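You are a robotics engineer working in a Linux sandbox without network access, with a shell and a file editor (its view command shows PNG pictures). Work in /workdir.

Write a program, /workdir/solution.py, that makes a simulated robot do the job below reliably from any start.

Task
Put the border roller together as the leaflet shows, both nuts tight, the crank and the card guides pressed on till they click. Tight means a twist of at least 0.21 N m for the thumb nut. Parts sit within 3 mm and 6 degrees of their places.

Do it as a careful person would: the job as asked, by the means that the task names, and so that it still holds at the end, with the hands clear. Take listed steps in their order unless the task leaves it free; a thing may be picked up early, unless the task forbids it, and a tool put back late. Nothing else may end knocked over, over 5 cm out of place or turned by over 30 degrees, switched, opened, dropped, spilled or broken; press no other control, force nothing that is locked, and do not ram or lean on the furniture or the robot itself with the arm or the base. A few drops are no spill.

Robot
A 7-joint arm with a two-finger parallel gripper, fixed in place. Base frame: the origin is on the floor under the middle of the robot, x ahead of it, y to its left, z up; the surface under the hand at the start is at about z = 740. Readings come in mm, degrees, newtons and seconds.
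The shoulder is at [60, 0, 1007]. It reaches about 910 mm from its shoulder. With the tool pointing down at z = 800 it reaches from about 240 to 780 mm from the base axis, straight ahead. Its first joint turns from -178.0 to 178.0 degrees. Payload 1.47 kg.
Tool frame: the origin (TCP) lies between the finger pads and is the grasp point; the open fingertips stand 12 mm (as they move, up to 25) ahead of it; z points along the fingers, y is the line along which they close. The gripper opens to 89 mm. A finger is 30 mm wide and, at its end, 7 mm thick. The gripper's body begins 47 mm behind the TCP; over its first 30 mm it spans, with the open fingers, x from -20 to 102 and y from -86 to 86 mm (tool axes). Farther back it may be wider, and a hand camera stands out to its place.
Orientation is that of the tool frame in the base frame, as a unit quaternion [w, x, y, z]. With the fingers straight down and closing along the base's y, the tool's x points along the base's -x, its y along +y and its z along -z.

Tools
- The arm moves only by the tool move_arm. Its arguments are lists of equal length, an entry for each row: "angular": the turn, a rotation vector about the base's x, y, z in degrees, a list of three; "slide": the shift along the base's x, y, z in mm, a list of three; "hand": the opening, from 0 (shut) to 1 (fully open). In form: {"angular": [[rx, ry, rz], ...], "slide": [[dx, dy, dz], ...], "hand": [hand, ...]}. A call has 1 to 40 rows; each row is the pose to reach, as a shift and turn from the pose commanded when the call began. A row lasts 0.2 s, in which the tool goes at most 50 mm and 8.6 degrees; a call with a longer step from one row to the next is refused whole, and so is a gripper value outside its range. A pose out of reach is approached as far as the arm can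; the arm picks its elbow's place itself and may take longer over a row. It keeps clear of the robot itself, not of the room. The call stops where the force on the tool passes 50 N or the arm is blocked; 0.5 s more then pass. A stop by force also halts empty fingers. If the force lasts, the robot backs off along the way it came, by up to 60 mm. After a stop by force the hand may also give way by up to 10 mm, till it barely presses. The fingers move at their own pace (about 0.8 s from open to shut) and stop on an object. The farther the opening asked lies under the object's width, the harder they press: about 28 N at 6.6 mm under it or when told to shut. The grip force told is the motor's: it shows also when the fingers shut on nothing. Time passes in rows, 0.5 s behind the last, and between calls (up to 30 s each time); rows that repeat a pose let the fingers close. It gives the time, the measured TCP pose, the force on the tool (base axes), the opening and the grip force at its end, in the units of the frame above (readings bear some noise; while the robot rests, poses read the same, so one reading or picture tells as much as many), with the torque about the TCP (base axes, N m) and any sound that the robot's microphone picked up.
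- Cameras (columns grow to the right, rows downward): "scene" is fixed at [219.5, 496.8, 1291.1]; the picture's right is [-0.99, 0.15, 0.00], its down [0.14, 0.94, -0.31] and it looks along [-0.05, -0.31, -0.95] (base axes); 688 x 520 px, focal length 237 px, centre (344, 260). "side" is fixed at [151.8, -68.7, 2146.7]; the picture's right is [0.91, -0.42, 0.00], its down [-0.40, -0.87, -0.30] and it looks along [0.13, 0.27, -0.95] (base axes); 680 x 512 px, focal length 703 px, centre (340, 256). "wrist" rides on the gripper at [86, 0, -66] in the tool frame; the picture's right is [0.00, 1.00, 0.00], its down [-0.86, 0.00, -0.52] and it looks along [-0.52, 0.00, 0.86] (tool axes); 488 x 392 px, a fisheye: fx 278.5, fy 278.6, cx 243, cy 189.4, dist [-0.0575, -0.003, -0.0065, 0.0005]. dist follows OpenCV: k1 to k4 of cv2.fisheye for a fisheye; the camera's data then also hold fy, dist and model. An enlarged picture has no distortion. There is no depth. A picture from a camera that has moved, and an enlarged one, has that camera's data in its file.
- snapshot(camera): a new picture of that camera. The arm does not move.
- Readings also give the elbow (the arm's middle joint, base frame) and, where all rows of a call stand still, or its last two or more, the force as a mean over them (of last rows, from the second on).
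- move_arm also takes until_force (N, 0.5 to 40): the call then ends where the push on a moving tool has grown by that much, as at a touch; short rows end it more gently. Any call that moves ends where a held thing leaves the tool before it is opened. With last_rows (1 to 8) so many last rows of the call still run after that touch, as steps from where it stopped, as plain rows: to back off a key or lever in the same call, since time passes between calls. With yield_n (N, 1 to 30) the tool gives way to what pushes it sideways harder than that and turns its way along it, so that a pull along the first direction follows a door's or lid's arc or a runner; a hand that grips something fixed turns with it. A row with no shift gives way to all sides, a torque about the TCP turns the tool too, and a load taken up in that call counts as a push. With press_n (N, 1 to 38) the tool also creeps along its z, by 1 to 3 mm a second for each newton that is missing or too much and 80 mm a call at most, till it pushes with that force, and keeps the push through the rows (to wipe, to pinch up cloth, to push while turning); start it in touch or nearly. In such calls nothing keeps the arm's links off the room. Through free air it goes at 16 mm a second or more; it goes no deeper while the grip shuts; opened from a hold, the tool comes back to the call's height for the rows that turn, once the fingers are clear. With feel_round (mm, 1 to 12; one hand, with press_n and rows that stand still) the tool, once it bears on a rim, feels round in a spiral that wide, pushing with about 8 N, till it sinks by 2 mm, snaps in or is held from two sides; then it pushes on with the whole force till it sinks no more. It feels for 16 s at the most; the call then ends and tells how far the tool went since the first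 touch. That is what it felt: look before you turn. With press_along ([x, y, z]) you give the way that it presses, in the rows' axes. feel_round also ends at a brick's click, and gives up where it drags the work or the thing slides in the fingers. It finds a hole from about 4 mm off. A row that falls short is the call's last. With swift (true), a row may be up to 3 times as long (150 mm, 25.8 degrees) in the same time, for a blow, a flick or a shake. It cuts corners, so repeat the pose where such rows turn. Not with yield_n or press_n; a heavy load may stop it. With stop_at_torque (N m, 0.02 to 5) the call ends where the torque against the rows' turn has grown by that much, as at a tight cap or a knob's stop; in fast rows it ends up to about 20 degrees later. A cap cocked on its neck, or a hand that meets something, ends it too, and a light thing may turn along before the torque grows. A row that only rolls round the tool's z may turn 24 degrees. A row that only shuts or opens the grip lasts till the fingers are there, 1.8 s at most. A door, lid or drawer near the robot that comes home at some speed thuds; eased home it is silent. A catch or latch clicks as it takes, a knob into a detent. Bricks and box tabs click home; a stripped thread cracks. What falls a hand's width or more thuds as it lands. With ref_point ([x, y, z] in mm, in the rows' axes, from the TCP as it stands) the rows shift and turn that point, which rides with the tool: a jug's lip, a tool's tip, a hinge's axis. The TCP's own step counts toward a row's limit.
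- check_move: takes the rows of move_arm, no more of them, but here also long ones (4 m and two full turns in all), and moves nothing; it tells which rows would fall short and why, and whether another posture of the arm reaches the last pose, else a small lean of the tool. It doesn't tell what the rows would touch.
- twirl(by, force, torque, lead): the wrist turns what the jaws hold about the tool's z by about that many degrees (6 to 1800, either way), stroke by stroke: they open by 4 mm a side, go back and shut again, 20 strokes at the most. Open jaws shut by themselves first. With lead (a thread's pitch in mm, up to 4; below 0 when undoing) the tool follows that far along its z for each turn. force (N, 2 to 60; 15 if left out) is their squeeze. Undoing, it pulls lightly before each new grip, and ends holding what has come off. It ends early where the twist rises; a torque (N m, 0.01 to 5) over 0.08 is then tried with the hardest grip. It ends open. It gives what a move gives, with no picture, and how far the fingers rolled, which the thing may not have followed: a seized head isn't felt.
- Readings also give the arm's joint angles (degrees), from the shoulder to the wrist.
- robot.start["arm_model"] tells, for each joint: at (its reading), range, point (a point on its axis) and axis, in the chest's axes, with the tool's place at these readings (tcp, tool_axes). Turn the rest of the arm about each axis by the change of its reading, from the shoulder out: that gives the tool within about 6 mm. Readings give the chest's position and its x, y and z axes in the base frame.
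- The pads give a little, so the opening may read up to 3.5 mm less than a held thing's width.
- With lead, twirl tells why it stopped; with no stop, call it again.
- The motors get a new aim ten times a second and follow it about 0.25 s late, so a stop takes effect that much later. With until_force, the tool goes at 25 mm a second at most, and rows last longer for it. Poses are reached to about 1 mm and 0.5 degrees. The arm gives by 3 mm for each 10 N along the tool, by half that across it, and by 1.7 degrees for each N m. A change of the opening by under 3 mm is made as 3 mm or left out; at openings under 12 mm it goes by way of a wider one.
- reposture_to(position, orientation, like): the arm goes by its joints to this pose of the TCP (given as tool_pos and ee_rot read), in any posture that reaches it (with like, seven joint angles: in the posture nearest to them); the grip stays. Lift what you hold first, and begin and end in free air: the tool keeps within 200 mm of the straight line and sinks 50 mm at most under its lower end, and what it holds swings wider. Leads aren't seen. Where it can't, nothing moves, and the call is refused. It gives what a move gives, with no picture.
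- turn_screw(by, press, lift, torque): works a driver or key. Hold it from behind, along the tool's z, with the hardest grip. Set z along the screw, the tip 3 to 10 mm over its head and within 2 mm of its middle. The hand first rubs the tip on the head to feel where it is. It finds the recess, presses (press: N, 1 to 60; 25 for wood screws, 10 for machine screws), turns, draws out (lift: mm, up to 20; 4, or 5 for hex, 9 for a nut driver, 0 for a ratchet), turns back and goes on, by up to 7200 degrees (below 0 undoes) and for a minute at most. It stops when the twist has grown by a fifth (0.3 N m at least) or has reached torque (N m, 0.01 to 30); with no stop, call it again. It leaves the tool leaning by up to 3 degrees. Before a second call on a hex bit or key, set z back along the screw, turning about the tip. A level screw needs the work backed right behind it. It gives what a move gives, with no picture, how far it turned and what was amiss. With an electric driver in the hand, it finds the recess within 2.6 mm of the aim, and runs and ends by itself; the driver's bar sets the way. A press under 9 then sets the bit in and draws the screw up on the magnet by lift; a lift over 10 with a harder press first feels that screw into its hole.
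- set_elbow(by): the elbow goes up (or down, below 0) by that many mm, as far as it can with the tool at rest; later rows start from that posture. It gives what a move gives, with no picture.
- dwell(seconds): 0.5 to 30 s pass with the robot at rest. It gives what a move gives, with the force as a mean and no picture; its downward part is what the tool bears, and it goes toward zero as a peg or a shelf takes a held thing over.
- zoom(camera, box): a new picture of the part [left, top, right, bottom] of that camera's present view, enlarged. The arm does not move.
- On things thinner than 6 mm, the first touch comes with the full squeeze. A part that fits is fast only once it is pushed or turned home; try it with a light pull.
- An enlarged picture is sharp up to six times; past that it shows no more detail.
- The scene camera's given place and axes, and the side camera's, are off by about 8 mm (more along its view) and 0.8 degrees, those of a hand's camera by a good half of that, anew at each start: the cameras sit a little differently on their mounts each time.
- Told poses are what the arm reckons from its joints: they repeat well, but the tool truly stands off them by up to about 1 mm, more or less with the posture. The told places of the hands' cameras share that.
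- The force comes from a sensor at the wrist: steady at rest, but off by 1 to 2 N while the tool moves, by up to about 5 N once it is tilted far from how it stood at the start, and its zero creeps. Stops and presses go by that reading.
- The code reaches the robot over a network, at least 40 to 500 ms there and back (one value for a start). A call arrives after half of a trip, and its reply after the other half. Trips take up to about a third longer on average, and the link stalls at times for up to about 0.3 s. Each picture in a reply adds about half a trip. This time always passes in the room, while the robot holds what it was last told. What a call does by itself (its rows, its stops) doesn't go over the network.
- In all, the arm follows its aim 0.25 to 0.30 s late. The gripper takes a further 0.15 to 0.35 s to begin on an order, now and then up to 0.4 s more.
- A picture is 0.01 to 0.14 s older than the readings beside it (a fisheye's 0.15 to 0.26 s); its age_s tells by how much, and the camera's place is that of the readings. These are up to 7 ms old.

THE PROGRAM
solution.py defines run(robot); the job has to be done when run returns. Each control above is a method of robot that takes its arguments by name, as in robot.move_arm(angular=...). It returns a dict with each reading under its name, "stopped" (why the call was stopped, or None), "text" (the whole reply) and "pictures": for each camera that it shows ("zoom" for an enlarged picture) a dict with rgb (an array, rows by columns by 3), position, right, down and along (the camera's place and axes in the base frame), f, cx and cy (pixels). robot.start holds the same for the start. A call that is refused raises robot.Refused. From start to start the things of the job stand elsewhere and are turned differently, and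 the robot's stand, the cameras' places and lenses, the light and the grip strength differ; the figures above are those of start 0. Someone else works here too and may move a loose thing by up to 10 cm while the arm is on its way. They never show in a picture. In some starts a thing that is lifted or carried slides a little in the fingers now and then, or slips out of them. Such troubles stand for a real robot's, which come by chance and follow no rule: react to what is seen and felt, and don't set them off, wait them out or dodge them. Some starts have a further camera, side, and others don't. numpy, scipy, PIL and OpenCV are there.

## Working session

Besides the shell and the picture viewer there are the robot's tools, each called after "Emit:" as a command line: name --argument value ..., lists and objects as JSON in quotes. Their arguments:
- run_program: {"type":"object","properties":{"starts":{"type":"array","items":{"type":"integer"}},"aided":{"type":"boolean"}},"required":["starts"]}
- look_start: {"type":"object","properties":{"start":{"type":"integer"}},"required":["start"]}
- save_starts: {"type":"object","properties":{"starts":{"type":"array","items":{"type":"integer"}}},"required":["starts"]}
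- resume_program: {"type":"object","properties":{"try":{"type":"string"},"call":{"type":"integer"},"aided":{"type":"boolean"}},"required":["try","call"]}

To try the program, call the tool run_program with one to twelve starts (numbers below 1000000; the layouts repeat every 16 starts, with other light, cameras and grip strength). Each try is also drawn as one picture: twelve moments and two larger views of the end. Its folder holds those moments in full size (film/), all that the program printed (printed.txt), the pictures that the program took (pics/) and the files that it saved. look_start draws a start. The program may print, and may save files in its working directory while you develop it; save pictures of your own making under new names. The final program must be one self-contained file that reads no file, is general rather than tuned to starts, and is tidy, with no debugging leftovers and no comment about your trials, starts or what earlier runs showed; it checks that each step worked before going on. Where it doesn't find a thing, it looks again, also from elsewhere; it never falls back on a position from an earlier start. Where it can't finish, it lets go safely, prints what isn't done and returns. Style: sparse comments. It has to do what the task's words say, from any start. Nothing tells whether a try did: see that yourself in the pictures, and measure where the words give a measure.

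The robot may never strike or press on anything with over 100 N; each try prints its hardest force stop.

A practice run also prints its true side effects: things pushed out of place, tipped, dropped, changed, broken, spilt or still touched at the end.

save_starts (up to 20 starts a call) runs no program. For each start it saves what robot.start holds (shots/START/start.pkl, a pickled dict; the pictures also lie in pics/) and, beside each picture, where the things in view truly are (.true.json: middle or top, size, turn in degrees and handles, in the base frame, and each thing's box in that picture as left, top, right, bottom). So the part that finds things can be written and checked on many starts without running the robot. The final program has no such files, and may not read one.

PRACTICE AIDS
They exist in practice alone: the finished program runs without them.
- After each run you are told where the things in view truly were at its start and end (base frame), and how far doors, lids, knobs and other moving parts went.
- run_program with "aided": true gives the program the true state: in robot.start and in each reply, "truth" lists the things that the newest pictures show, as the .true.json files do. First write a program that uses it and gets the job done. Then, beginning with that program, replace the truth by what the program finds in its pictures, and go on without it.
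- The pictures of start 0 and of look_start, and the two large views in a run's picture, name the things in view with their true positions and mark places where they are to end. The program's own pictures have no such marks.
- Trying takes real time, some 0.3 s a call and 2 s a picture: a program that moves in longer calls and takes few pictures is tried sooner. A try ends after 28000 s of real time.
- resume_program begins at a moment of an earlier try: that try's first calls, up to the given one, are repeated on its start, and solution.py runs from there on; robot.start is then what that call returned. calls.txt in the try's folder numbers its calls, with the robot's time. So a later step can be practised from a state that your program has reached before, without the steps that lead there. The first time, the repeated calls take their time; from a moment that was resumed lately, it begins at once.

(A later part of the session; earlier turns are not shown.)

```bash
cd /workdir/dev; ls /workdir/runs/051_start211/pics | tail -12; cat off.py plan.py seek.py dbg.py t_2.py go.sh fin.py; cat p3_vis.py
```

```text
491_zoom.json
491_zoom.png
504_zoom.json
504_zoom.png
507_zoom.json
507_zoom.png
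511_zoom.json
511_zoom.png
514_zoom.json
514_zoom.png
518_zoom.json
518_zoom.png
import pickle,sys,time,glob,json
src=''.join(open(f).read()+'\n\n' for f in sorted(glob.glob('/workdir/dev/p[0-9]_*.py')))
open('/tmp/sol_off.py','w').write(src); sys.path.insert(0,'/tmp')
from sol_off import *
np.set_printoptions(suppress=True,linewidth=170,precision=2)
def load(r):
    return {k:View(p,pose(p['tp'],p['tR']),p.get('w',88.7)) for k,p in pickle.load(open(f'/workdir/runs/{r}/shots.pkl','rb')).items()}
def overlay(v,items,g=.7,screens=()):
    im=(255*(v.rgb[...,::-1]/255.)**g).astype(np.uint8).copy()
    for sh,T in items:
        e=Edges(v,sh,T,1,screens)
        if e.count:
            for q in v.project(apply(T,e.points)): cv2.circle(im,(int(q[0]*16),int(q[1]*16)),10,(0,255,0),-1,cv2.LINE_AA,4)
    return im
def P(x,y,yaw,z=746): return pose([x,y,z],rot(Z,yaw))
M0=np.array([86,0,-65.5,0,0,0.])
class Lazy(dict):
    def __getitem__(s,n):
        n,rgb,f,c,dist,frame,told,tool,w=dict.__getitem__(s,n)
        v=View(dict(rgb=rgb if rgb.ndim==3 else cv2.imdecode(rgb,1),f=f[0],fy=f[1],cx=c[0],cy=c[1],position=told[:3,3],right=told[:3,0],down=told[:3,1],along=told[:3,2]),tool,w)
        v.c,v.dist,v.frame,v.n=c,dist,frame,n; return v
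def views(r):
    V,extra=pickle.load(open(f'/workdir/runs/{r}/views.pkl','rb'))
    return Lazy({t[0]:t for t in V}),extra
def sheet(ims,cols=4,size=488):
    ims=[cv2.resize(i,None,fx=size/max(i.shape[:2]),fy=size/max(i.shape[:2]),interpolation=cv2.INTER_AREA) for i in ims]
    ims=[np.pad(i,((0,size-i.shape[0]),(0,size-i.shape[1]),(0,0))) for i in ims]
    while len(ims)%cols: ims.append(ims[0]*0)
    cv2.imwrite('/tmp/m.png',np.vstack([np.hstack(ims[i:i+cols]) for i in range(0,len(ims),cols)]))
def label(im,t): cv2.putText(im,str(t),(4,22),0,.7,(0,255,255),2); return im
import sys; sys.path.insert(0,'/workdir/dev')
from bench import *
import sol_off
sol_off.log=lambda *a:None
def job(r):
    b,st=setup(r); s=pickle.load(open(f'/workdir/runs/{r}/state0.pkl','rb')); K={k.name:k for k in KIT}
    for n,T,m,sure in s['things']: t=Thing(K[n],T,m); t.sure=sure; b.things.append(t)
    for c in b.charts: b.note_clutter(c)
    return b
def chain(b,th,places):
    out=''
    for _ in range(7):
        if b.final_grasp(th,places): return out+'F'
        g=b.passing_grasp(th,places)
        if g is None:
            p=b.way_out(th)
            if p is None or out.count('n')>=3: return out+'X'
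            th.T=shifted(th.T,p[1]); out+='n'; continue
        th.T=g.to@inv(g.tool)@th.T; k=th.kind
        if k.topple and len(out.replace('n',''))==0: r,T=0,(th.T if k is GUIDES else k.rest_of(th.T)[1]); th.T=k.lying(swing(T[:3,:3]@k.rests[0][2],Z)@T[:3,:3],[*th.middle[:2],b.floor])
        out+=str(th.kind.rest_of(th.T)[0])
    return out+'L'
def one(a):
    r,seed=a; cv2.setNumThreads(1)
    b=job(r); rng=np.random.default_rng(seed); out=r+': '
    for kind in KIT:
        step=next(s for s in STEPS if s.kind is kind)
        places=[b.place_for(step,*g)[1] for g in kind.grips]
        for rest in range(len(kind.rests)):
            while True:
                T=kind.lying(rot(Z,rng.uniform(0,360))@kind.rests[rest],apply(b.leaflet,[rng.uniform(-340,340),rng.uniform(-380,-10),0]))
                if not touching(apply(T,kind.shape.skin),b.obstacles(),6): break
            th=Thing(kind,T,1); b.things.append(th); t=time.time()
            p=th.middle; c=chain(b,th,places); b.things.remove(th); t=time.time()-t
            out+=f' {kind.name[:3]}{rest}:{c}'+(f'({t:.0f}s)' if t>6 else '')+(f'@{p[:2].round()}r{np.linalg.norm(p[:2]-[60,0]):.0f}' if c[-1]!='F' else '')
    return out
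if __name__=='__main__':
    with Pool(2) as p:
        for o in p.imap(one,[(r,i) for i,r in enumerate(sys.argv[1:])]): print(o,flush=True)
def at(r,i,first=None):
    b,st=setup(first or r); s=pickle.load(open(f'/workdir/runs/{r}/state{i}.pkl','rb')); K={k.name:k for k in KIT}
    b.base,b.leaflet=s['base'],s['leaflet']; b.mounted=[(K[n],T) for n,T in s['mounted']]
    for n,T,m,sure in s['things']: t=Thing(K[n],T,m); t.sure=sure; b.things.append(t)
    b.clutter=[(Shape(c),np.eye(4)) for c in s['clutter']]
    b.charts=[Chart(mkview(t),b.floor,b.fixed()) for t in s['chartviews']]
    return b
import sys; sys.path.insert(0,'/workdir/dev')
from plan import *
import re
K={k.name:k for k in KIT}
def stepof(r,n):
    s=0
    for l in open(f'/workdir/runs/{r}/log.txt'):
        m=re.match(r'STEP (\d+) .* (\d+) \d+$',l)
        if m and int(m[2])<=n: s=int(m[1])
    return s
def cases():
    out=[]
    for f in sorted(glob.glob('/workdir/runs/0[3-9]*/notes.pkl')):
        r=f.split('/')[-2]
        if not os.path.exists(f'/workdir/runs/{r}/state0.pkl'): continue
        L=[l for l in open(f'/workdir/runs/{r}/log.txt') if ' on base ' in l or ' stray ' in l]
        for (k,ns,T,tag),l in zip([x for x in pickle.load(open(f,'rb')) if x[3]=='onbase'],L): out.append((r,k,ns,T,' on base ' in l,0,l.split('[')[0].strip()))
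    return out
def one(c):
    r,k,ns,T,onb,seed,was=c; cv2.setNumThreads(1); kind=K[k]
    V,_=views(r); b=at(r,stepof(r,ns[0])); vs=[V[n] for n in ns]; rng=np.random.default_rng(seed)
    place=b.base[:3,3] if onb else np.r_[kind.middle(T)[:2]+rng.uniform(-20,20,2),b.floor]
    t=time.time(); P,s=b.make_out(kind,vs,place,130 if onb else 85,onb)
    return f'{r} {k} {ns} [{was}] -> {s:.2f} '+(f'{np.array(kind.miss(P,T)).round(1)} {kind.rest_of(P)[0]}' if P is not None else '')+f' {time.time()-t:.0f}s'
if __name__=='__main__':
    T=pickle.load(open('/tmp/F.pkl','rb'))[0][0]; r='045_start191'
    C=[(r,'feed table',[215,218,222],T,False,s,'') for s in range(6)]+[(r,'feed table',[205,208,212],T,True,0,''),(r,'feed table',[205,208,212],T,False,0,'')]
    if 'all' in sys.argv: C+=cases()
    with Pool(2) as p:
        for o in p.imap(one,C): print(o,flush=True)
import pickle,time as _t,traceback,os
np.set_printoptions(suppress=True,linewidth=170,precision=2)
class Spy:
    def __init__(s,robot): s.r=robot; s.start=robot.start; s.Refused=robot.Refused; s.n=0; s.truth=robot.start.get('truth',[]); s.pics=0
    def __getattr__(s,name):
        f=getattr(s.r,name)
        def g(**a):
            s.n+=1
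            if s.n==2400: raise RuntimeError('too long')
            try: r=f(**a)
            except s.Refused as e:
                log('REFUSED',name,str(e)[:200]); raise
            if r.get('truth'): s.truth=r['truth']
            if r.get('stopped') and 'as much as was asked' not in r['stopped'] and name!='twirl' and 'feel_round' not in a: log('STOP',name,r['stopped'][:160],r['tool_pos'],r['width'])
            if r.get('heard') and r['heard']!='snap': log('HEARD',r['heard'])
            return r
        return g
VIEWS=[]
_view=Arm.view
def view(self,box=None):
    v=_view(self,box); VIEWS.append((self.robot.n,cv2.imencode('.png',v.rgb)[1],v.f,v.c,v.dist,v.frame,v.told,v.tool,self.width)); v.n=self.robot.n; return v
Arm.view=view
def dump(extra=None): pickle.dump((VIEWS,extra),open('views.pkl','wb'))
SPY=[None]
LOG=open('log.txt','w',buffering=1)
def log(*a): print('  ',SPY[0].n,*[round(float(x),2) if isinstance(x,(float,np.floating)) else x for x in a],file=LOG)
def truth(name,near):
    c=[x for x in SPY[0].truth if x['name']==name]
    return min(c,key=lambda x:np.linalg.norm(np.array(x['centre'])-near)) if c else None
def save_state(j,i):
    pickle.dump(dict(mount=j.arm.mount,camera=j.arm.camera,floor=j.floor,base=j.base,leaflet=j.leaflet,things=[(t.kind.name,t.T,t.merit,t.sure) for t in j.things],clutter=[c.solids for c,_ in j.clutter],mounted=[(k.name,T) for k,T in j.mounted],charts=[(c.view.n) for c in j.charts],call=SPY[0].n),open(f'state{i}.pkl','wb'))
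NOTES=[]
def note(kind,views,T,tag): NOTES.append((kind.name,[v.n for v in views],T,tag))
def dump(extra=None): pickle.dump((VIEWS,extra),open('views.pkl','wb')); pickle.dump(NOTES,open('notes.pkl','wb'))
def load_state(j,path):
    s=pickle.load(open(path,'rb')); K={k.name:k for k in KIT}
    j.arm.mount,j.arm.camera,j.floor,j.base,j.leaflet=[s[k] for k in ('mount','camera','floor','base','leaflet')]
    j.things=[]
    for n,T,m,sure in s['things']: t=Thing(K[n],T,m); t.sure=sure; j.things.append(t)
    j.clutter=[(Shape(c),np.eye(4)) for c in s['clutter']]; j.mounted=[(K[n],T) for n,T in s['mounted']]
    for n,rgb,f,c,dist,frame,told,tool,w in s['chartviews']:
        v=View(dict(rgb=rgb if rgb.ndim==3 else cv2.imdecode(rgb,1),f=f[0],fy=f[1],cx=c[0],cy=c[1],position=told[:3,3],right=told[:3,0],down=told[:3,1],along=told[:3,2]),tool,w)
        v.c,v.dist,v.frame,v.n=c,dist,frame,n; j.charts.append(Chart(v,j.floor,j.fixed())); VIEWS.append((v.n,rgb,f,c,dist,frame,told,tool,w))
    j.arm.opening=s['opening']; SPY[0].n=s['call']
def save_state(j,i):
    ns=[c.view.n for c in j.charts]
    pickle.dump(dict(mount=j.arm.mount,camera=j.arm.camera,floor=j.floor,base=j.base,leaflet=j.leaflet,things=[(t.kind.name,t.T,t.merit,t.sure) for t in j.things],clutter=[c.solids for c,_ in j.clutter],mounted=[(k.name,T) for k,T in j.mounted],chartviews=[v for v in VIEWS if v[0] in ns],opening=j.arm.opening,call=SPY[0].n),open(f'state{i}.pkl','wb'))
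def said(r):
    skip=('time','tool_pos','ee_rot','contact_force','moment','width','grip_force','joint','elbow','chest','mean force','truth','pictures')
    return ' | '.join(l[:260] for l in r['text'].split('\n') if l and not l.startswith(skip))+' '+str({k:v for k,v in r.items() if not k.startswith(skip+('text','stopped'))})[:200]
RESUME=None
def run(robot):
    robot=SPY[0]=Spy(robot); now=robot.start
    if RESUME: robot.start=pickle.load(open(f'/workdir/runs/{RESUME[0]}/start.pkl','rb'))
    pickle.dump(robot.start,open('start.pkl','wb'))
    j=Job(robot); t=_t.process_time(); first=0; j.arm.reading=now
    try:
        if RESUME:
            load_state(j,f'/workdir/runs/{RESUME[0]}/state{RESUME[1]}.pkl'); first=RESUME[1]
            if os.path.exists('/workdir/dev/patch.py'): exec(open('/workdir/dev/patch.py').read(),{**globals(),'j':j})
        else:
            j.get_ready(); log('cal',j.arm.mount,j.base[:3,3],heading(j.base[:,0]),_t.process_time()-t)
            log(' | '.join(k.name[:5]+':'+''.join(' %.2f/%d'%(th.merit,k.rest_of(th.T)[0]) for th in j.things if th.kind is k) for k in KIT))
        for i,step in list(enumerate(STEPS))[first:]:
            print('STEP',i,step.kind.name,robot.n,'%.0f'%(_t.process_time()-t),file=LOG); save_state(j,i)
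            j.do(step)
        print('DONE')
    except Exception as e: traceback.print_exc(file=LOG); print('FAILED',len(j.mounted),repr(e)[:100])
    try: j.withdraw()
    except Exception: traceback.print_exc(file=LOG)
    dump((j.base,j.leaflet,j.floor,robot.start.get('truth')))
#!/bin/bash
# go.sh [run step]
cd /workdir/dev
if [ -n "$1" ]; then sed -i "1s/.*/RESUME=('$1',$2)/" t_2.py; grep "STEP $2 " ../runs/$1/log.txt; else sed -i "1s/.*/RESUME=None/" t_2.py; fi
./mk.sh p[1-9]_*.py dbg.py t_2.py; cd /workdir; python3 -c "import solution"
"""Builds the final solution.py from p1..p8 without the log/note lines, and lints it."""
import ast, glob, re, sys, builtins
parts = [open(f).read().strip('\n') for f in sorted(glob.glob('/workdir/dev/p[1-8]_*.py'))]
src = '\n\n\n'.join(parts) + '\n'
src = ''.join(l for l in src.splitlines(True) if not re.match(r'\s*(log|note)\(', l))
out = sys.argv[1] if len(sys.argv) > 1 else '/workdir/solution.py'
open(out, 'w').write(src)
tree = ast.parse(src)
loads = {n.id for n in ast.walk(tree) if isinstance(n, ast.Name) and isinstance(n.ctx, ast.Load)}
attrs = {n.attr for n in ast.walk(tree) if isinstance(n, ast.Attribute) and isinstance(n.ctx, ast.Load)}
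stored = {n.attr for n in ast.walk(tree) if isinstance(n, ast.Attribute) and isinstance(n.ctx, ast.Store)}
print('attrs never read', stored - attrs)
known = set(dir(builtins))
for n in ast.walk(tree):
    if isinstance(n, (ast.FunctionDef, ast.ClassDef)):
        known.add(n.name)
        if n.name not in loads | attrs and not n.name.startswith('__'): print('unused def', n.name)
    if isinstance(n, (ast.Import, ast.ImportFrom)):
        for a in n.names:
            known.add(a.asname or a.name)
            if (a.asname or a.name) not in loads: print('unused import', a.name)
    if isinstance(n, ast.Name) and isinstance(n.ctx, ast.Store): known.add(n.id)
    if isinstance(n, ast.arg): known.add(n.arg)
    if isinstance(n, ast.ExceptHandler) and n.name: known.add(n.name)
    if isinstance(n, ast.FunctionDef):
        l = {m.id for m in ast.walk(n) if isinstance(m, ast.Name) and isinstance(m.ctx, ast.Load)}
        s = {m.id for m in ast.walk(n) if isinstance(m, ast.Name) and isinstance(m.ctx, ast.Store)} | {a.arg for a in n.args.args}
        if s - l - {'_', 'self'}: print('unused in', n.name, s - l - {'_', 'self'})
print('undefined', loads - known)
for n in tree.body:
    if isinstance(n, ast.Assign):
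        for m in ast.walk(n):
            if isinstance(m, ast.Name) and isinstance(m.ctx, ast.Store) and m.id not in loads: print('unused global', m.id)
print(len(src.splitlines()), 'lines; longest', max(map(len, src.splitlines())))
# ---------------------------------------------------------------- pictures

def contrast(change):
    """The strength of a change in tones; one of colour counts more than one of brightness."""
    grey = change.mean(-1, keepdims=True)
    return np.sqrt(grey[..., 0] ** 2 + 3 * ((change - grey) ** 2).sum(-1))


class View:
    """A picture with its camera. `frame` is the camera's pose: x right, y down, z along."""

    def __init__(self, picture, tool=None, width=0.0):
        self.rgb = np.asarray(picture['rgb'])
        self.f = np.array([picture['f'], picture.get('fy', picture['f'])], float)
        self.c = np.array([picture['cx'], picture['cy']], float)
        self.dist = np.array(picture['dist'], float) if picture.get('model') == 'fisheye' else None
        if self.dist is None:
            self.c -= 0.5
        axes = np.column_stack([picture[k] for k in ('right', 'down', 'along')])
        self.frame = self.told = pose(picture['position'], Rotation.from_matrix(axes).as_matrix())
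        self.tool, self.screens = tool, [] if tool is None else [(hand(width, False), tool)]
        self.size = np.array(self.rgb.shape[1::-1])
        self.tones = cv2.GaussianBlur(np.log(self.rgb.astype(np.float32) + 25), (0, 0), 0.9)
        self.grain = np.median(contrast(np.gradient(self.tones[::4], axis=1)) * np.exp(self.tones[::4].mean(2)))

    def mounted(self, mount):
        """The camera's pose, given its place in the tool and the turn of its axes from the told ones."""
        R = self.tool[:3, :3]
        return pose(apply(self.tool, mount[:3]), rot(R @ mount[3:], 1) @ self.told[:3, :3])

    def pixels(self, points):
        """The pixels of points given in the camera's axes."""
        if self.dist is None:
            return points[..., :2] / np.maximum(points[..., 2:], 1e-3) * self.f + self.c
        r = np.maximum(np.hypot(points[..., 0], points[..., 1]), 1e-9)
        t = np.minimum(np.arctan2(r, points[..., 2]), 1.45)
        bent = t * np.polyval([*self.dist[::-1], 1], t * t)
        return points[..., :2] * (bent / r)[..., None] * self.f + self.c

    def project(self, points):
        return self.pixels(apply(inv(self.frame), points))

    def rays(self, pixels):
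        q = (np.asarray(pixels, float) - self.c) / self.f
        if self.dist is None:
            return unit(np.concatenate([q, np.ones_like(q[..., :1])], -1)) @ self.frame[:3, :3].T
        bent = np.maximum(np.linalg.norm(q, axis=-1, keepdims=True), 1e-9)
        t = bent
        for _ in range(8):
            t = np.minimum(bent / np.polyval([*self.dist[::-1], 1], t * t), 1.45)
        return np.concatenate([q / bent * np.sin(t), np.cos(t)], -1) @ self.frame[:3, :3].T

    def onto(self, pixels, height):
        d, eye = self.rays(pixels), self.frame[:3, 3]
        return eye + d * ((height - eye[2]) / np.minimum(d[..., 2:], -1e-3))

    def shows(self, pixels, margin=2):
        return ((pixels >= margin) & (pixels < self.size - 1 - margin)).all(-1)

    def sample(self, image, pixels):
        q = pixels.astype(np.float32)
        return cv2.remap(image, q[..., 0], q[..., 1], cv2.INTER_LINEAR, borderMode=cv2.BORDER_REPLICATE)

    def blocked(self, points, screens, slack=0.3):
        hidden = np.zeros(len(points), bool)
        for shape, T in [*self.screens, *screens]:
            K = inv(T)
            hidden |= shape.hides(apply(K, self.frame[:3, 3]), apply(K, points), slack)
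        return hidden


class Edges:
    """A shape's edges in one view, each matched with the likeliest edge in the picture."""

    def __init__(self, view, shape, T, span, screens=()):
        M = inv(view.frame) @ T
        eye = inv(M)[:3, 3]
        self.view, self.scale = view, np.linalg.norm(shape.vertices - eye, axis=1).mean() / view.f[0]
        edges, t = shape.outline(eye, np.clip(4 * self.scale, 0.7, shape.radius / 8))
        a, b = (shape.vertices[shape.ends[edges, k]] for k in (0, 1))
        points = a + (b - a) * t[:, None]
        px = view.pixels(apply(M, points))
        keep = view.shows(px, 4) & (apply(M, points)[:, 2] > 20)
        own = shape.drawn[edges]
        keep[keep] = ~np.where(own[keep], shape.hides(eye, points[keep] + 1.5 * shape.left[edges[keep]]),
                               shape.hides(eye, points[keep]))
        keep[keep] = ~view.blocked(apply(T, points[keep]), screens)
        self.points, px = points[keep], px[keep]
        self.count = len(px)
        if not self.count:
            return
        ahead = unit(view.pixels(apply(M, self.points + 0.1 * unit(b - a)[keep])) - px)
        self.normal = ahead[:, ::-1] * [1, -1]
        n = int(np.clip(span / self.scale, 3, 70)) + 1
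        s = np.arange(-n, n + 1)
        line = px[:, None] + s[:, None] * self.normal[:, None]
        profile = sum(view.sample(view.tones, line + k * ahead[:, None]) for k in (-2, 0, 2)) / 3
        power = contrast(np.gradient(profile, axis=1))
        peak = (power[:, 1:-1] >= power[:, :-2]) & (power[:, 1:-1] > power[:, 2:])
        merit = peak * np.minimum(power[:, 1:-1], 0.12) ** 0.8 * np.exp(-1.2 * (s[1:-1] / n) ** 2)
        k, rows = merit.argmax(1) + 1, np.arange(len(px))
        before, best, after = power[rows, k - 1], power[rows, k], power[rows, k + 1]
        shift = s[k] + np.clip(0.5 * (before - after) / np.minimum(before - 2 * best + after, -1e-9), -1, 1)
        self.target = px + shift[:, None] * self.normal
        noise = 2 * view.grain * np.exp(-profile[rows, k].mean(1))
        self.trust = np.clip((best - np.maximum(noise, 0.008)) / 0.025, 0, 1) * peak[rows, k - 1]

    def errors(self, T, frame=None):
        """How far (mm, across the line of sight) each edge stands off its match."""
        M = inv(self.view.frame if frame is None else frame) @ T
        return ((self.view.pixels(apply(M, self.points)) - self.target) * self.normal).sum(1) * self.scale


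def fit(views, shape, T, loose, span=4.0, screens=(), axes=None):
    """Refine a pose on the pictures' edges; returns it with the share of its edges that were found in place.

    `loose` is how far it may be off along and about `axes` (those of the room at its middle if left out).
    """
    first = pose(apply(T, shape.middle)) if axes is None else axes
    A, K, loose, share = first, inv(first) @ T, np.array(loose, float), 0.0
    for span in np.geomspace(span, 0.6, int(3 * np.log(span / 0.6)) + 2):
        found = [e for e in (Edges(v, shape, A @ K, span, screens) for v in views) if e.count]
        if sum(e.count for e in found) < 15:
            return T, 0.0
        trust = np.concatenate([e.trust for e in found])
        grain = np.concatenate([np.full(e.count, e.scale) for e in found])
        width = np.maximum(0.35 * span, 0.7 * grain)

        def errors(P):
            return np.concatenate([e.errors(P @ K) for e in found])

        r = errors(A)
        J = np.column_stack([(errors(A @ step(d)) - r) * 100 for d in np.eye(6) / 100])
        d, before = np.zeros(6), offset(first, A)
        for _ in range(6):
            w = trust / (1 + ((r + J @ d) / width) ** 2) ** 2 / (6 * width ** 2)
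            d = -np.linalg.solve((J.T * w) @ J + np.diag(loose ** -2), (J.T * w) @ r + before / loose ** 2)
        A = A @ step(d)
        share = float(np.mean((np.abs(errors(A)) < np.maximum(0.4, 0.8 * grain)) & (trust > 0.1)))
    return A @ K, share


def search(views, shape, T, loose, span, screens=()):
    """Like fit, from several places round the pose until one suits well."""
    best = (T, 0.0)
    for shift in [0 * Z, *ring(span, 0, n=6)]:
        best = max(best, fit(views, shape, shifted(T, shift), loose, span, screens), key=lambda f: f[1])
        if best[1] > 0.78:
            break
    return best


def stub_contrast(views, T):
    """How clearly a rod shows beyond a roller's journal at +x; 1 is the dividing line."""
    seen = []
    for view in views:
        across = unit(np.cross(T[:3, 0], T[:3, 3] - view.frame[:3, 3]))
        grid = apply(T, np.outer(np.linspace(68, 79, 12), X))[:, None] + np.outer(np.linspace(-5.5, 5.5, 23), across)
        pixels = view.project(grid)
        if view.shows(pixels).all() and view.blocked(grid.reshape(-1, 3), [(PLAIN.shape, T)]).mean() < 0.1:
            seen.append(np.abs(np.diff(np.median(view.sample(view.tones, pixels), axis=0), axis=0)).sum())
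    return min(seen, default=1.0)


def stub_first(views, T):
    """The dotted roller's pose, turned so that its +x end is the one with the stub for the crank."""
    return max((T, T @ turn(Z, 180)), key=lambda T: stub_contrast(views, T))


def fit_part(views, kind, T, loose, span, screens=()):
    shape = PLAIN.shape if kind is DOTTED else kind.shape
    T, share = fit(views, shape, T, loose, span, screens)
    for moves in kind.lookalikes():
        others = [fit(views, shape, kind.tidy(T) @ move, loose, span, screens) for move in moves[1:]]
        T, share = max([(T, share)] + others, key=lambda f: f[1])
    return stub_first(views, T) if kind is DOTTED else T, share


def colour_share(view, kind, T, screens, grey):
    """How much of a part's place shows its colour, in a light in which the mat looks `grey`."""
    points = apply(T, kind.coloured.skin)
    pixels = view.project(points)
    pixels = pixels[view.shows(pixels) & ~view.blocked(points, [*screens, (kind.shape, T)])]
    if len(pixels) < 8:
        return 0.0
    rgb = view.sample(cv2.GaussianBlur(view.rgb.astype(np.float32), (0, 0), 1.5), pixels[None])
    h, s, v = cv2.cvtColor(rgb * grey.mean() / grey, cv2.COLOR_RGB2HSV)[0].T
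    hue = dict(red=0, yellow=48, teal=182, purple=290).get(kind.colour.split()[0])
    if hue is None:
        return float(np.mean(s * v < 0.22 * v + 8))
    return float(np.mean((np.abs(wrap(h - hue)) < (24 if hue < 90 else 42)) & (s > (0.25 if hue < 90 else 0.08))))


def fit_leaflet(views, T):
    """The leaflet's pose, brought up to the line where the mat meets its white foot."""
    x, y, found = np.arange(-180.0, 181, 6), np.arange(-24.0, 25), []
    grid = apply(T, np.dstack([*np.meshgrid(x, y), np.zeros((len(y), len(x)))]))
    for view in views:
        pixels = view.project(grid)
        total = np.cumsum(view.sample(view.tones, pixels).mean(-1), axis=0)
        rise = (total[8:] - 2 * total[4:-4] + total[:-8]) / 4
        usable = view.shows(pixels).all(0) & (rise.max(0) > 0.25)
        found += zip(x[usable], y[4 + rise.argmax(0)][usable] + 0.5)
    if len(found) < 30:
        return T
    x, y = np.transpose(found)
    slope, shift = least_squares(lambda p: p[0] * x + p[1] - y, [0, np.median(y)], loss='cauchy').x
    return T @ pose(shift * Y, rot(Z, np.degrees(slope)))


def calibrate(views, poses, mount, floor=None):
    """The hand camera's mounting and the base's pose, from views in which the base was fitted one by one."""
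    found = [Edges(view, BASE.shape, T, 0.8) for view, T in zip(views, poses)]

    def errors(x):
        T = poses[0] @ step(x[6:])
        edges = [e.errors(T, e.view.mounted(mount + x[:6])) * e.trust for e in found]
        level = [] if floor is None else np.tile([T[2, 3] - floor, 80 * T[2, 0], 80 * T[2, 1]], 200)
        return np.concatenate(edges + [x[:6] / [30, 30, 30, 3, 3, 3], level])

    x = least_squares(errors, np.zeros(12), loss='soft_l1', f_scale=0.3).x
    return mount + x[:6], poses[0] @ step(x[6:]), float(np.median(np.abs(errors(x))))
```

```bash
cd /workdir/dev; cat bench.py; cat /workdir/runs/051_start211/pics/518_zoom.json; cat p5_arm.py; sed -n 1,238p p2_parts.py
```

```text
import sys; sys.path.insert(0,'/workdir/dev')
from off import *
from multiprocessing import Pool
import os
def mkview(t):
    n,rgb,f,c,dist,frame,told,tool,w=t
    v=View(dict(rgb=rgb if rgb.ndim==3 else cv2.imdecode(rgb,1),f=f[0],fy=f[1],cx=c[0],cy=c[1],position=told[:3,3],right=told[:3,0],down=told[:3,1],along=told[:3,2]),tool,w)
    v.c,v.dist,v.frame,v.n=c,dist,frame,n; return v
def truth_of(r):
    s=int(r.split('start')[1])%16
    return pickle.load(open(f'/workdir/dev/truth.pkl','rb'))[s]
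def setup(r):
    s=pickle.load(open(f'/workdir/runs/{r}/state0.pkl','rb')); st=pickle.load(open(f'/workdir/runs/{r}/start.pkl','rb'))
    class R: start=st; Refused=Exception
    b=Job(R()); b.floor,b.base,b.leaflet,b.arm.mount=s['floor'],s['base'],s['leaflet'],s['mount']
    b.charts=[Chart(mkview(t),b.floor,b.fixed()) for t in s['chartviews']]
    return b,st
def one(r):
    cv2.setNumThreads(1)
    b,st=setup(r); t=time.time(); b.take_stock([th for c in b.charts for th in b.detect(c)])
    tr=st.get('truth') or truth_of(r); out=r[4:]+' %.0fs '%(time.time()-t); miss=[]; used=set()
    for k in KIT:
        out+='|'+k.name[:3]
        for x in [x for x in tr if x['name']==k.name]:
            c=[th for th in b.things if th.kind is k and np.linalg.norm(th.middle-x['centre'])<9]
            if c: out+=' %02.0f%s'%(c[0].merit*100,'r%d'%k.rest_of(c[0].T)[0] if k.rest_of(c[0].T)[0] else ''); used.add(id(c[0]))
            else: out+=' --'
            if not c or c[0].merit<0.45: miss.append((r,k.name,x['centre']))
        f=[th.merit for th in b.things if th.kind is k and id(th) not in used and (th.merit>0.38 or k is CRANK)]
        if f: out+=' F'+','.join('%02.0f'%(m*100) for m in f)
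    return out,miss
def maskpic(c):
    im=np.zeros_like(c.rgb,dtype=np.uint8)
    for k,col in dict(mat=(90,90,90),wood=(40,80,130),purple=(200,0,200),red=(0,0,255),teal=(200,200,0),yellow=(0,255,255),white=(255,255,255),black=(255,0,0),dotted=(0,255,0)).items(): im[c.masks[k]>0]=col
    return im
if __name__=='__main__':
    with Pool(2) as p: res=p.map(one,sys.argv[1:])
    miss=[]
    for o,m in res: print(o); miss+=m
    ims=[]
    for r,name,p in miss[:24]:
        b,_=setup(r); p=np.array(p,float)
        def sc(c):
            q=c.cells(p).astype(int); w=np.pad(c.seen,400)[q[1]+360:q[1]+440,q[0]+360:q[0]+440] if (q>-300).all() else np.zeros(1)
            return w.sum()
        c=max(b.charts,key=sc); q=c.cells(p).astype(int).clip(-300,1000); h=75
        cut=lambda im: np.pad(im,((500,500),(500,500),(0,0)))[q[1]+500-h:q[1]+500+h,q[0]+500-h:q[0]+500+h]
        a=cut((255*(c.rgb[...,::-1]/255)**.7).astype(np.uint8)).copy(); cv2.putText(a,r.split('start')[1]+name[:4],(2,12),0,.45,(0,255,255),1)
        ims+=[a,cut(maskpic(c))]
    if ims: sheet(ims,10,150)
{"position": [309.9, 488.7, 1034.4], "right": [0.7859, 0.6184, 0.0031], "down": [0.5352, -0.6827, 0.4974], "along": [0.3097, -0.3893, -0.8675], "f": 477.7, "cx": 243.8, "cy": 297.2, "age_s": 0.207}# ---------------------------------------------------------------- the arm

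DOWN = np.diag([-1.0, 1.0, -1.0])
FULL_WIDTH = 88.7


def turns(axes, radians):
    """Rotation matrices about one axis for many angles."""
    K = np.cross(np.eye(3), axes)
    s, c = np.sin(radians)[:, None, None], np.cos(radians)[:, None, None]
    return np.eye(3) + s * K + (1 - c) * (K @ K)


class Kinematics:
    def __init__(self, start):
        model = start['arm_model']
        chest = pose(start['chest position'], np.array(start['chest axes'], float).T)
        self.at, self.range = np.array(model['at']), np.array(model['range'])
        self.points, self.axes = apply(chest, model['point']), unit(np.array(model['axis']) @ chest[:3, :3].T)
        self.tool = tool_pose(start)
        self.shoulder = self.points[0]

    def forward(self, q):
        """Tool poses, joint places and joint axes for rows of joint angles."""
        q, T = np.asarray(q), np.tile(np.eye(4), (len(q), 1, 1))
        points, axes = np.empty((2, len(q), 7, 3))
        for i in range(7):
            points[:, i] = T[:, :3, :3] @ self.points[i] + T[:, :3, 3]
            axes[:, i] = T[:, :3, :3] @ self.axes[i]
            link = np.tile(np.eye(4), (len(q), 1, 1))
            link[:, :3, :3] = turns(self.axes[i], np.radians(q[:, i] - self.at[i]))
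            link[:, :3, 3] = self.points[i] - link[:, :3, :3] @ self.points[i]
            T = T @ link
        return T @ self.tool, points, axes

    def solve(self, goals, like=None):
        """Elbow-up joint angles for tool poses, and whether each pose is reached."""
        goals = np.asarray(goals)
        if like is None:
            wrist = goals[:, :3, 3] - 200 * goals[:, :3, 2] - self.shoulder
            q = np.tile([0.0, 20, 0, 95, 0, 75, 0], (len(goals), 1))
            q[:, 0] = np.degrees(np.arctan2(wrist[:, 1], wrist[:, 0]))
            D = self.forward(q)[0][:, :3, :3].transpose(0, 2, 1) @ goals[:, :3, :3]
            q[:, 6] = np.degrees(np.arctan2(D[:, 1, 0] - D[:, 0, 1], D[:, 0, 0] + D[:, 1, 1]))
        else:
            q = np.tile(np.asarray(like, float), (len(goals), 1))
        low, high = self.range[:, 0] + 4, self.range[:, 1] - 4
        low[3] = 32
        for k in range(45):
            q = np.clip(q, low, high)
            T, points, axes = self.forward(q)
            spin = Rotation.from_matrix(goals[:, :3, :3] @ T[:, :3, :3].transpose(0, 2, 1)).as_rotvec()
            error = np.c_[(goals[:, :3, 3] - T[:, :3, 3]) / 300, spin]
            J = np.concatenate([np.cross(axes, T[:, None, :3, 3] - points) / 300, axes], 2).transpose(0, 2, 1)
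            for _ in range(2):
                inverse = J.transpose(0, 2, 1) @ np.linalg.inv(J @ J.transpose(0, 2, 1) + 2e-3 * np.eye(6))
                pull = np.zeros_like(q)
                pull[:, 2] = -0.4 * np.radians(q[:, 2]) * (k < 25)
                dq = pull + (inverse @ (error - (J @ pull[..., None])[..., 0])[..., None])[..., 0]
                J = J * ~(((q <= low) & (dq < 0)) | ((q >= high) & (dq > 0)))[:, None]
            q = q + np.degrees(dq) * np.minimum(1, 0.4 / np.abs(dq).max(1, keepdims=True).clip(1e-9))
        return np.clip(q, low, high), np.abs(error).max(1) < 0.003


def tool_pose(reading):
    w, x, y, z = reading['ee_rot']
    return pose(reading['tool_pos'], Rotation.from_quat([x, y, z, w]).as_matrix())


class Mishap(Exception):
    """Something went otherwise than planned; the step is taken up again from a fresh look."""


class Refusal(Mishap):
    """The robot would not make a move."""


class Stuck(Exception):
    """The job cannot go on."""


class Arm:
    def __init__(self, robot):
        self.robot, self.reading, self.kin = robot, robot.start, Kinematics(robot.start)
        self.opening, self.gripped, self.sounds = 1.0, None, []
        self.lens = View(robot.start['pictures']['wrist'])
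        self.camera = inv(self.T) @ self.lens.told
        self.mount = np.r_[self.camera[:3, 3], 0, 0, 0]

    @property
    def T(self):
        return tool_pose(self.reading)

    @property
    def width(self):
        return self.reading['width']

    @property
    def force(self):
        return np.array(self.reading['contact_force'])

    @property
    def joints(self):
        return np.array(self.reading['joint angles'])

    def call(self, control, **arguments):
        try:
            self.reading = getattr(self.robot, control)(**arguments)
        except self.robot.Refused as refusal:
            raise Refusal(f'a move was refused ({refusal})') from refusal
        self.sounds += str(self.reading.get('heard') or '').replace(',', ' ').split()
        if self.gripped and self.width < self.gripped - min(6, self.gripped / 2):
            self.gripped = None
            raise Mishap('the part slipped out of the fingers')
        return self.reading['stopped']

    def rows(self, poses, **options):
        T = self.T
        return self.call('move_arm', slide=[(P[:3, 3] - T[:3, 3]).tolist() for P in poses],
                         angular=[rotvec(P[:3, :3] @ T[:3, :3].T).tolist() for P in poses],
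                         hand=[self.opening] * len(poses), **options)

    def line(self, goal, pace=30.0, **options):
        """Straight to a pose at `pace` mm a row; returns why it stopped short, if it did."""
        far, turned = apart(self.T, goal)
        n = int(np.clip(np.ceil(max(far / pace, turned / 7)), 1, 38))
        return self.rows([between(self.T, goal, min(i / n, 1)) for i in range(1, n + (1 if options else 3))], **options)

    def go(self, goal, pace=30.0):
        for _ in range(2):
            stopped = self.line(goal, pace)
            if stopped:
                raise Mishap(f'the arm was stopped ({stopped})')
            if reach(self.T, goal) < 5:
                return
        raise Mishap('the arm does not get there')

    def settle(self, goal):
        """As near to a pose as the motors' steps of 1 mm and half a degree allow."""
        for _ in range(3):
            T = self.T
            shift, turned = goal[:3, 3] - T[:3, 3], rotvec(goal[:3, :3] @ T[:3, :3].T)
            if np.abs(shift).max() < 0.58 and np.abs(turned).max() < 0.33:
                break
            self.go(pose(T[:3, 3] + shift.round(), rot((2 * turned).round() / 2, 1) @ T[:3, :3]))

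    def feel(self, shift, force, pace=5.0):
        """Shift the tool until something is touched; returns whether it was."""
        return bool(self.line(shifted(self.T, shift), pace, until_force=force))

    def rise(self, by):
        if by > 1:
            self.line(shifted(self.T, by * Z), 15)

    def jaws(self, width):
        before, self.gripped, self.opening = self.opening, None, min(1.0, width / FULL_WIDTH)
        if self.opening != before:
            self.rows([self.T] * 2)

    def grip(self, width, slack):
        """Shut the fingers; returns whether they hold something of that width, or up to `slack` less."""
        self.jaws(0)
        if -slack < self.width - width < 1.5:
            self.gripped = self.width
        return self.gripped is not None

    def swing_to(self, goal, q):
        """By the joints, in short stretches so that the path is the one that was checked."""
        start = self.joints
        n = int(np.ceil(max(abs(q[0] - start[0]) / 45, np.abs(q - start).max() / 100, 1)))
        for i in range(1, n + 1):
            like = start + (q - start) * i / n
            P = goal if i == n else self.kin.forward([like])[0][0]
            x, y, z, w = Rotation.from_matrix(P[:3, :3]).as_quat()
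            try:
                stopped = self.call('reposture_to', position=P[:3, 3].tolist(), orientation=[w, x, y, z],
                                    like=like.tolist())
            except Refusal:
                path = start + (q - start) * np.linspace(i - 1, i, 21)[1:, None] / n
                stopped = self.rows(list(self.kin.forward(path)[0]))
            if stopped:
                raise Mishap(f'the arm was stopped on its way ({stopped})')

    def aim(self, point, distance, yaw, elevation):
        """The tool pose from which the hand camera looks at a point."""
        R = rot(Z, yaw) @ rot(Y, elevation - 90 + angle(self.camera[:3, 2], Z)) @ DOWN
        return pose(point - R @ (self.mount[:3] + distance * self.camera[:3, 2]), R)

    def view(self, box=None):
        if box is None:
            picture = self.robot.snapshot(camera='wrist')['pictures']['wrist']
        else:
            picture = self.robot.zoom(camera='wrist', box=[round(float(v)) for v in box])['pictures']['zoom']
        view = View(picture, self.T, self.width)
        view.frame = view.mounted(self.mount)
        return view

    def view_of(self, points, margin):
        """An enlarged picture of those points that the hand does not hide."""
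        local = apply(inv(self.T @ pose(self.mount[:3], self.camera[:3, :3])), points)
        pixels = self.lens.pixels(local).clip(0, self.lens.size * [1, 0.8])
        half = np.ptp(pixels, axis=0).max() / 2 + margin * self.lens.f[0] / np.linalg.norm(local, axis=1).mean()
        half = round(np.clip(half, 42, 135))
        middle = np.clip((pixels.min(0) + pixels.max(0)) / 2, half, self.lens.size - half).round()
        return self.view([*(middle - half), *(middle + half)])
# ---------------------------------------------------------------- the kit

SIDES = (-1, 1)
POST_X, POST_Y, POST_TOP = 55.0, 17.0, 105.0
DECK, BLOCK, NOTCH, PAD, BRIDGE, TABLE, SLOT = 18.0, 26.5, 15.0, 8.0, 12.0, 40.0, 7.0
MAT, CRADLE = 6.0, 7.5
LYING = (6, 6, 1.5, 2, 2, 8)


def finger_reach(width):
    """How far the fingertips stand ahead of the TCP."""
    return np.sqrt(55 ** 2 - (width / 2 - 8.9) ** 2) - 29.8


@lru_cache(None)
def hand_shape(width, whole):
    tip, solids = finger_reach(width), []
    for side in SIDES:
        for half, corners in (
                (15, [(0, 0), (7, 0), (7, 17), (0, 17)]),
                (15, [(0, 16), (13, 16), (14, 37), (0, 37)]),
                (18, [(2, 36), (15, 36), (46, 62), (52, 80), (36, 90), (-2, 72)])):
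            solids.append(np.array([[x, side * (width / 2 + out), tip - back]
                                    for out, back in corners for x in (-half, half)]))
    if not whole:
        return Shape(solids + [box(70, 130, -120, -42)])
    solids += [np.vstack([rect(46, 100, -49), rect(58, 106, -85), rect(78, 96, -150)]),
               box(84, 112, -250, -150, corner=38), box(26, 46, -144, -83, (-45, 0)), box(36, 32, -96, -48, (87, 0)),
               np.vstack([rect(24, 14, -75, (84, 0)), rect(24, 14, -132, (38, 0))])]
    return Shape(solids)


def hand(width, whole=True):
    """The gripper at an opening: whole, or only what can hide things from its camera."""
    return hand_shape(round(width), whole)


def grip_pose(point, closing, approach, width, depth, aside=0.0):
    """The tool pose that has `point` at `depth` behind the fingertips and `aside` of the pads' middle."""
    R = np.column_stack([np.cross(closing, approach), closing, approach])
    return pose(np.asarray(point, float) - R @ [aside, 0, finger_reach(width) - depth], R)


def patch(*ranges):
    return np.array(list(product(*(np.linspace(a, b, int((b - a) / 1.5) + 1) for a, b in ranges))))


class Kind:
    """A kind of part.

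    colour: the names of the colour masks in which it shows.
    rests: the directions that can point up when it lies still, the one that it is taken from first.
    faces: (closing axis, width, points between the two faces) for any grip that only moves it.
    grips: (point, closing axis, approach, width, depth) for the grips that it is mounted with.
    mirror, spin: whether half a turn about z leaves it the same; the axis that it is round about.
    coloured: the one solid that bears the colour, if not all do.
    topple: how far short of a better rest it may be let go, as it then tips over by itself.
    """

    def __init__(self, name, shape, colour, rests, faces=(), grips=(), mirror=True, spin=None, coloured=None, topple=0):
        self.name, self.shape, self.colour = name, shape, colour
        self.faces, self.spin, self.topple = faces, spin, topple
        self.coloured = shape if coloured is None else Shape([shape.solids[coloured]])
        self.twins = [np.eye(4), turn(Z, 180)] if mirror else [np.eye(4)]
        normals = -ConvexHull(np.vstack(shape.solids)).equations[:, :3]
        ups = [up if spin is not None else normals[(normals @ up).argmax()] for up in rests]
        self.rests = [swing(up, Z) for up in ups]
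        self.grips = [(grip_pose(point, side * closing, approach, width, depth), width)
                      for point, closing, approach, width, depth in grips for side in SIDES]

    def lookalikes(self):
        """Sets of moves that lead to poses whose outline is easily taken for the true one's."""
        if self.spin is None or not self.spin[0]:
            return []
        return [[pose(shift * Y, rot(Z, yaw)) for shift, yaw in product((0, -3, 3), (0, -4, 4))],
                [pose(shift * X) for shift in (0, -7, 7)]]

    def tidy(self, T):
        """The same placing, with a round part spun so that its y axis lies level."""
        if self.spin is None or abs(T[2, :3] @ self.spin) > 0.9:
            return T
        up = T[2, :3] - self.spin * (T[2, :3] @ self.spin)
        wanted = Z if self.spin[0] else X
        return T @ turn(self.spin, np.degrees(np.arctan2(np.cross(wanted, up) @ self.spin, wanted @ up)))

    def variants(self, T):
        T = self.tidy(T)
        if self.spin is not None and abs(T[2, :3] @ self.spin) > 0.9:
            return [T @ turn(self.spin, a) for a in range(0, 360, 20)]
        return [T @ S for S in self.twins]

    def rest_of(self, T):
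        """The nearest rest, the twin of the pose that is nearest to it, and the tilt from it."""
        tilt, rest, k = min((angle((self.tidy(T) @ S)[2, :3], R[2]), i, k)
                            for i, R in enumerate(self.rests) for k, S in enumerate(self.twins))
        return rest, self.tidy(T) @ self.twins[k], tilt

    def right_way_up(self, T):
        """Parts that are alike on both faces are always taken to lie face up."""
        return T[2, 2] > -0.1 or self not in (PADS, TOP)

    def better_rests(self, rest):
        """The rests, a quarter turn from this one, that come before it."""
        return [i for i in range(rest) if angle(self.rests[i][2], self.rests[rest][2]) < 120]

    def release(self, now, rest):
        """How the part is held when it is let go on its way from one rest to another."""
        return self.rests[rest] @ rot(unit(np.cross(self.rests[now][2], self.rests[rest][2])), self.topple)

    @lru_cache(None)
    def passing_grips(self, up, floor, then):
        """Grips that clear the floor both as the part lies and as it is laid down: (cost, grip, width).

        `up` and `then` point up at these two times, in the part's axes; `floor` is the floor's place along `up`.
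        """
        ups, options = np.array([up, then]), []
        floors = np.array([floor, (self.shape.vertices @ ups[1]).min()])
        for rank, (closing, width, points) in enumerate(self.faces):
            if abs(ups[0] @ closing) > 0.45 or (abs(ups[1] @ closing) > 0.2 and up != then):
                continue
            down = -unit(ups[0] - closing * (ups[0] @ closing))
            for side, lean, zone in product(SIDES, range(-65, 66, 5), (range(-6, 7, 2), (-14, -12), (12, 14))):
                approach = rot(closing, lean) @ down
                R = np.column_stack([np.cross(side * closing, approach), side * closing, approach])
                tilts = np.degrees(np.arctan2(ups @ R[:, 0], -ups @ approach))
                if tilts.min() < -33 or tilts.max() > 66:
                    continue
                depth, aside = np.array(list(product(range(-2, 13), zone))).T
                tips = points.mean(0) + depth[:, None] * approach - aside[:, None] * R[:, 0]
                local = (points - tips[:, None]) @ R
                worth = np.mean((np.abs(local[..., 0]) < 14.5) & (local[..., 2] < -0.5), axis=1) - np.abs(aside) / 200
                worth *= (tips @ ups.T - 15 * np.abs(ups @ R[:, 0]) - floors).min(1) > 1.2
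                k = len(worth) - 1 - worth[::-1].argmax()
                grip = grip_pose(points.mean(0), side * closing, approach, width, depth[k], aside[k])
                if worth[k] > 0.2 and not self.shape.touches(apply(grip, hand(width + 2).skin), 0):
                    cost = np.abs(tilts).sum() / 25 + max(0, -tilts.min() - 20) / 8 + 3 * max(0, 0.7 - worth[k])
                    cost += abs(aside[k]) / 20 + 2 * min(rank, 3) * (self in (GUIDES, CRANK))
                    options.append((cost, grip, width))
        return options

    def lying(self, R, place):
        """The pose, turned by R, with the part's middle over a place on a surface."""
        middle = R @ self.shape.middle
        return pose(np.asarray(place) - [middle[0], middle[1], (self.shape.vertices @ R[2]).min()], R)

    def middle(self, T):
        return apply(T, self.shape.middle)

    def bottom(self, T):
        return apply(T, self.shape.vertices)[:, 2].min()

    def miss(self, T, goal):
        """The distance and angle between two poses, symmetry aside."""
        if self.spin is None:
            return min(((reach(T, goal), apart(T @ S, goal)[1]) for S in self.twins), key=lambda m: m[1])
        return reach(T, goal), min(angle((T @ S)[:3, :3] @ self.spin, goal[:3, :3] @ self.spin) for S in self.twins)


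def holes(radius, z, places):
    return [(ring(radius, z, at), Z) for at in places]


def table_kind(name, colour, lines):
    solids = [box(86, 44, TABLE - 5.1, TABLE)] + [box(5, 36.2, 0, TABLE - 5.1, (i * 36, 0)) for i in SIDES]
    faces = [(Y, 44, patch((-20, 20), (0, 0), (34.5, 40))), (X, 77, patch((0, 0), (-18, 18), (0, 30)))]
    faces += [(Y, 36, patch((i * 36 - 2.5, i * 36 + 2.5), (0, 0), (0, 30))) for i in SIDES]
    faces += [(Z, 40, patch((i * 36 - 2.5, i * 36 + 2.5), (-18, 18), (20, 20))) for i in SIDES]
    return Kind(name, Shape(solids, lines, creased=True), colour, [Z, X + 0.13 * Z, Y + 0.11 * Z, -Z], faces,
                [((0, 0, TABLE), Y, -Z, 44, 9)])


def roller_kind(name, colour, stub):
    solids = [rod(13, -46, 46, bevels=(0.8, 0.8)), rod(5, -64, 64, bevels=(0.5, 0.5))]
    if stub:
        solids.append(rod(3.9, 64, 81, bevels=(0, 1.2)))
    return Kind(name, Shape([along_x(s) for s in solids]), colour, [Z], [(Y, 26, patch((-25, 25), (0, 0), (0, 0)))],
                [((0, 0, 0), Y, -Z, 26, 7)], mirror=not stub, spin=X, coloured=0)


POSTS = [(0, j * POST_Y) for j in SIDES]
CORNERS = [(i * POST_X, j * POST_Y) for i in SIDES for j in SIDES]
GUIDE_HOLES = [(i * 24, 0) for i in SIDES]

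BASE = Kind('base', Shape(
    [box(140, 176, 0.6, DECK, corner=4.4, bevel=0.5)]
    + [rod(3.9, DECK, POST_TOP if x * y > 0 else 89.4, (x, y), (0, 1.2)) for x, y in CORNERS],
    [(rect(6.2, 37.3, DECK, (i * 36, j * 54)), Z) for i in SIDES for j in SIDES]
    + [(rect(120.4, 5.2, DECK + 0.2, (0, -82.6)), Z)]), 'purple lilac', [Z], mirror=False, coloured=0)
BLOCKS = Kind('bearing block', Shape(
    [box(16.2, 50.2, 0, NOTCH)] + [box(16.2, 19.7, NOTCH, 25, (0, j * 15.25)) for j in SIDES],
    holes(4.5, 25, POSTS)), 'yellow brass', [Z, X, Y, -Z],
    [(Y, 50, patch((-8, 8), (0, 0), (0, 26))), (X, 16, patch((0, 0), (-25, 25), (0, 26))),
     (Z, 26, patch((-8, 8), (-25, 25), (13, 13)))],
    [((0, 0, BLOCK), Y, -Z, 50, 8.5)])
PADS = Kind('pressure pad', Shape([box(16, 50, 0, PAD, bevel=1)], holes(4.4, PAD - 1, POSTS)), 'red', [Z, X],
            [(Y, 50, patch((-8, 8), (0, 0), (0, 7))), (X, 16, patch((0, 0), (-25, 25), (0, 7)))],
            [((0, 0, PAD), Y, -Z, 50, 6.5)], topple=40)
TOP = Kind('top bridge', Shape([box(130, 50, 0, BRIDGE, corner=4.3, bevel=1.1)], holes(4.5, BRIDGE - 1.1, CORNERS)),
           'purple lilac', [Z], [(Y, 50, patch((-25, 25), (0, 0), (0, 11)))], [((0, 0, BRIDGE), Y, -Z, 50, 9.5)])
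FEED = table_kind('feed table', 'white chalk ivory', holes(3.2, TABLE, GUIDE_HOLES))
EXIT = table_kind('exit table', 'teal aqua', [])
PLAIN = roller_kind('plain roller', 'black soot', stub=False)
DOTTED = roller_kind('dotted roller', 'dotted', stub=True)
NUTS = Kind('thumb nut', Shape(
    [rod(8.5, 0, 8.3), rod(15.25, 8.3, 18.3, bevels=(1.4, 1.4))], holes(4.75, 18.3, [(0, 0)])),
    'black knob', [Z, X, -Z], [(Y, 30, patch((0, 0), (0, 0), (9, 17)))], [((0, 0, 18), Y, -Z, 30, 10)],
    mirror=False, spin=Z)
GUIDES = Kind('card guide', Shape(
    [rod(6.92, 0, 15.9, bevels=(0.5, 0.5)), rod(2.9, -5.7, 0, bevels=(1, 0))]), 'yellow', [X, -Z],
    [(Y, 14, patch((0, 0), (0, 0), (0.7, 15.3))), (Z, 22, patch((-3, 3), (-3, 3), (5.1, 5.1)))],
    mirror=False, spin=Z, topple=30)
GUIDES.grips = [(grip_pose((-5.5, 0, 10.5), -Y, rot(Y, -65) @ -X, 14, 0, -15), 14)]
CRANK = Kind('crank', Shape(
    [along_x(s) for s in (rod(9, 0, 16), np.vstack([rod(9, 16, 23), rod(8.9, 16, 23, (40, 0))]),
                          rod(8.9, 23, 55, (40, 0), (0, 2)))], [(along_x(ring(4.3, 0)), -X)]),
    'purple lilac', [Z, -Z],
    [(Y, 58, patch((10, 32), (20, 20), (0, 0))), (Y, 18, patch((28, 52), (40, 40), (0, 0))),
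     (X, 23, patch((11.5, 11.5), (-6, 6), (-6, 6))), (X, 39, patch((35.5, 35.5), (34, 46), (-6, 6)))]
    + [(rot(X, a) @ Y, 18, patch((28, 52), (40, 40), (0, 0))) for a in range(30, 180, 30)],
    [((26, 20, 0), Y, side * Z, 58, 6.5) for side in SIDES], mirror=False, coloured=2)

KIT = {BLOCKS: 4, PADS: 2, TOP: 1, FEED: 1, EXIT: 1, PLAIN: 1, DOTTED: 1, NUTS: 2, GUIDES: 2, CRANK: 1}
LEAFLET = Shape([np.array([[i * 222, y, z] for i in SIDES for y, z in ((-4, 0), (148, 265), (203, 0))])])


class Thing:
    def __init__(self, kind, T, merit=0.0):
        self.kind, self.T, self.merit = kind, T, merit
        self.sure, self.felt = True, -np.inf

    @property
    def middle(self):
        return self.kind.middle(self.T)

    def raised(self, view, by):
        """The pose that looks the same in a view but lies higher."""
        ray = self.middle - view.frame[:3, 3]
        return shifted(self.T, ray * by / ray[2])
```

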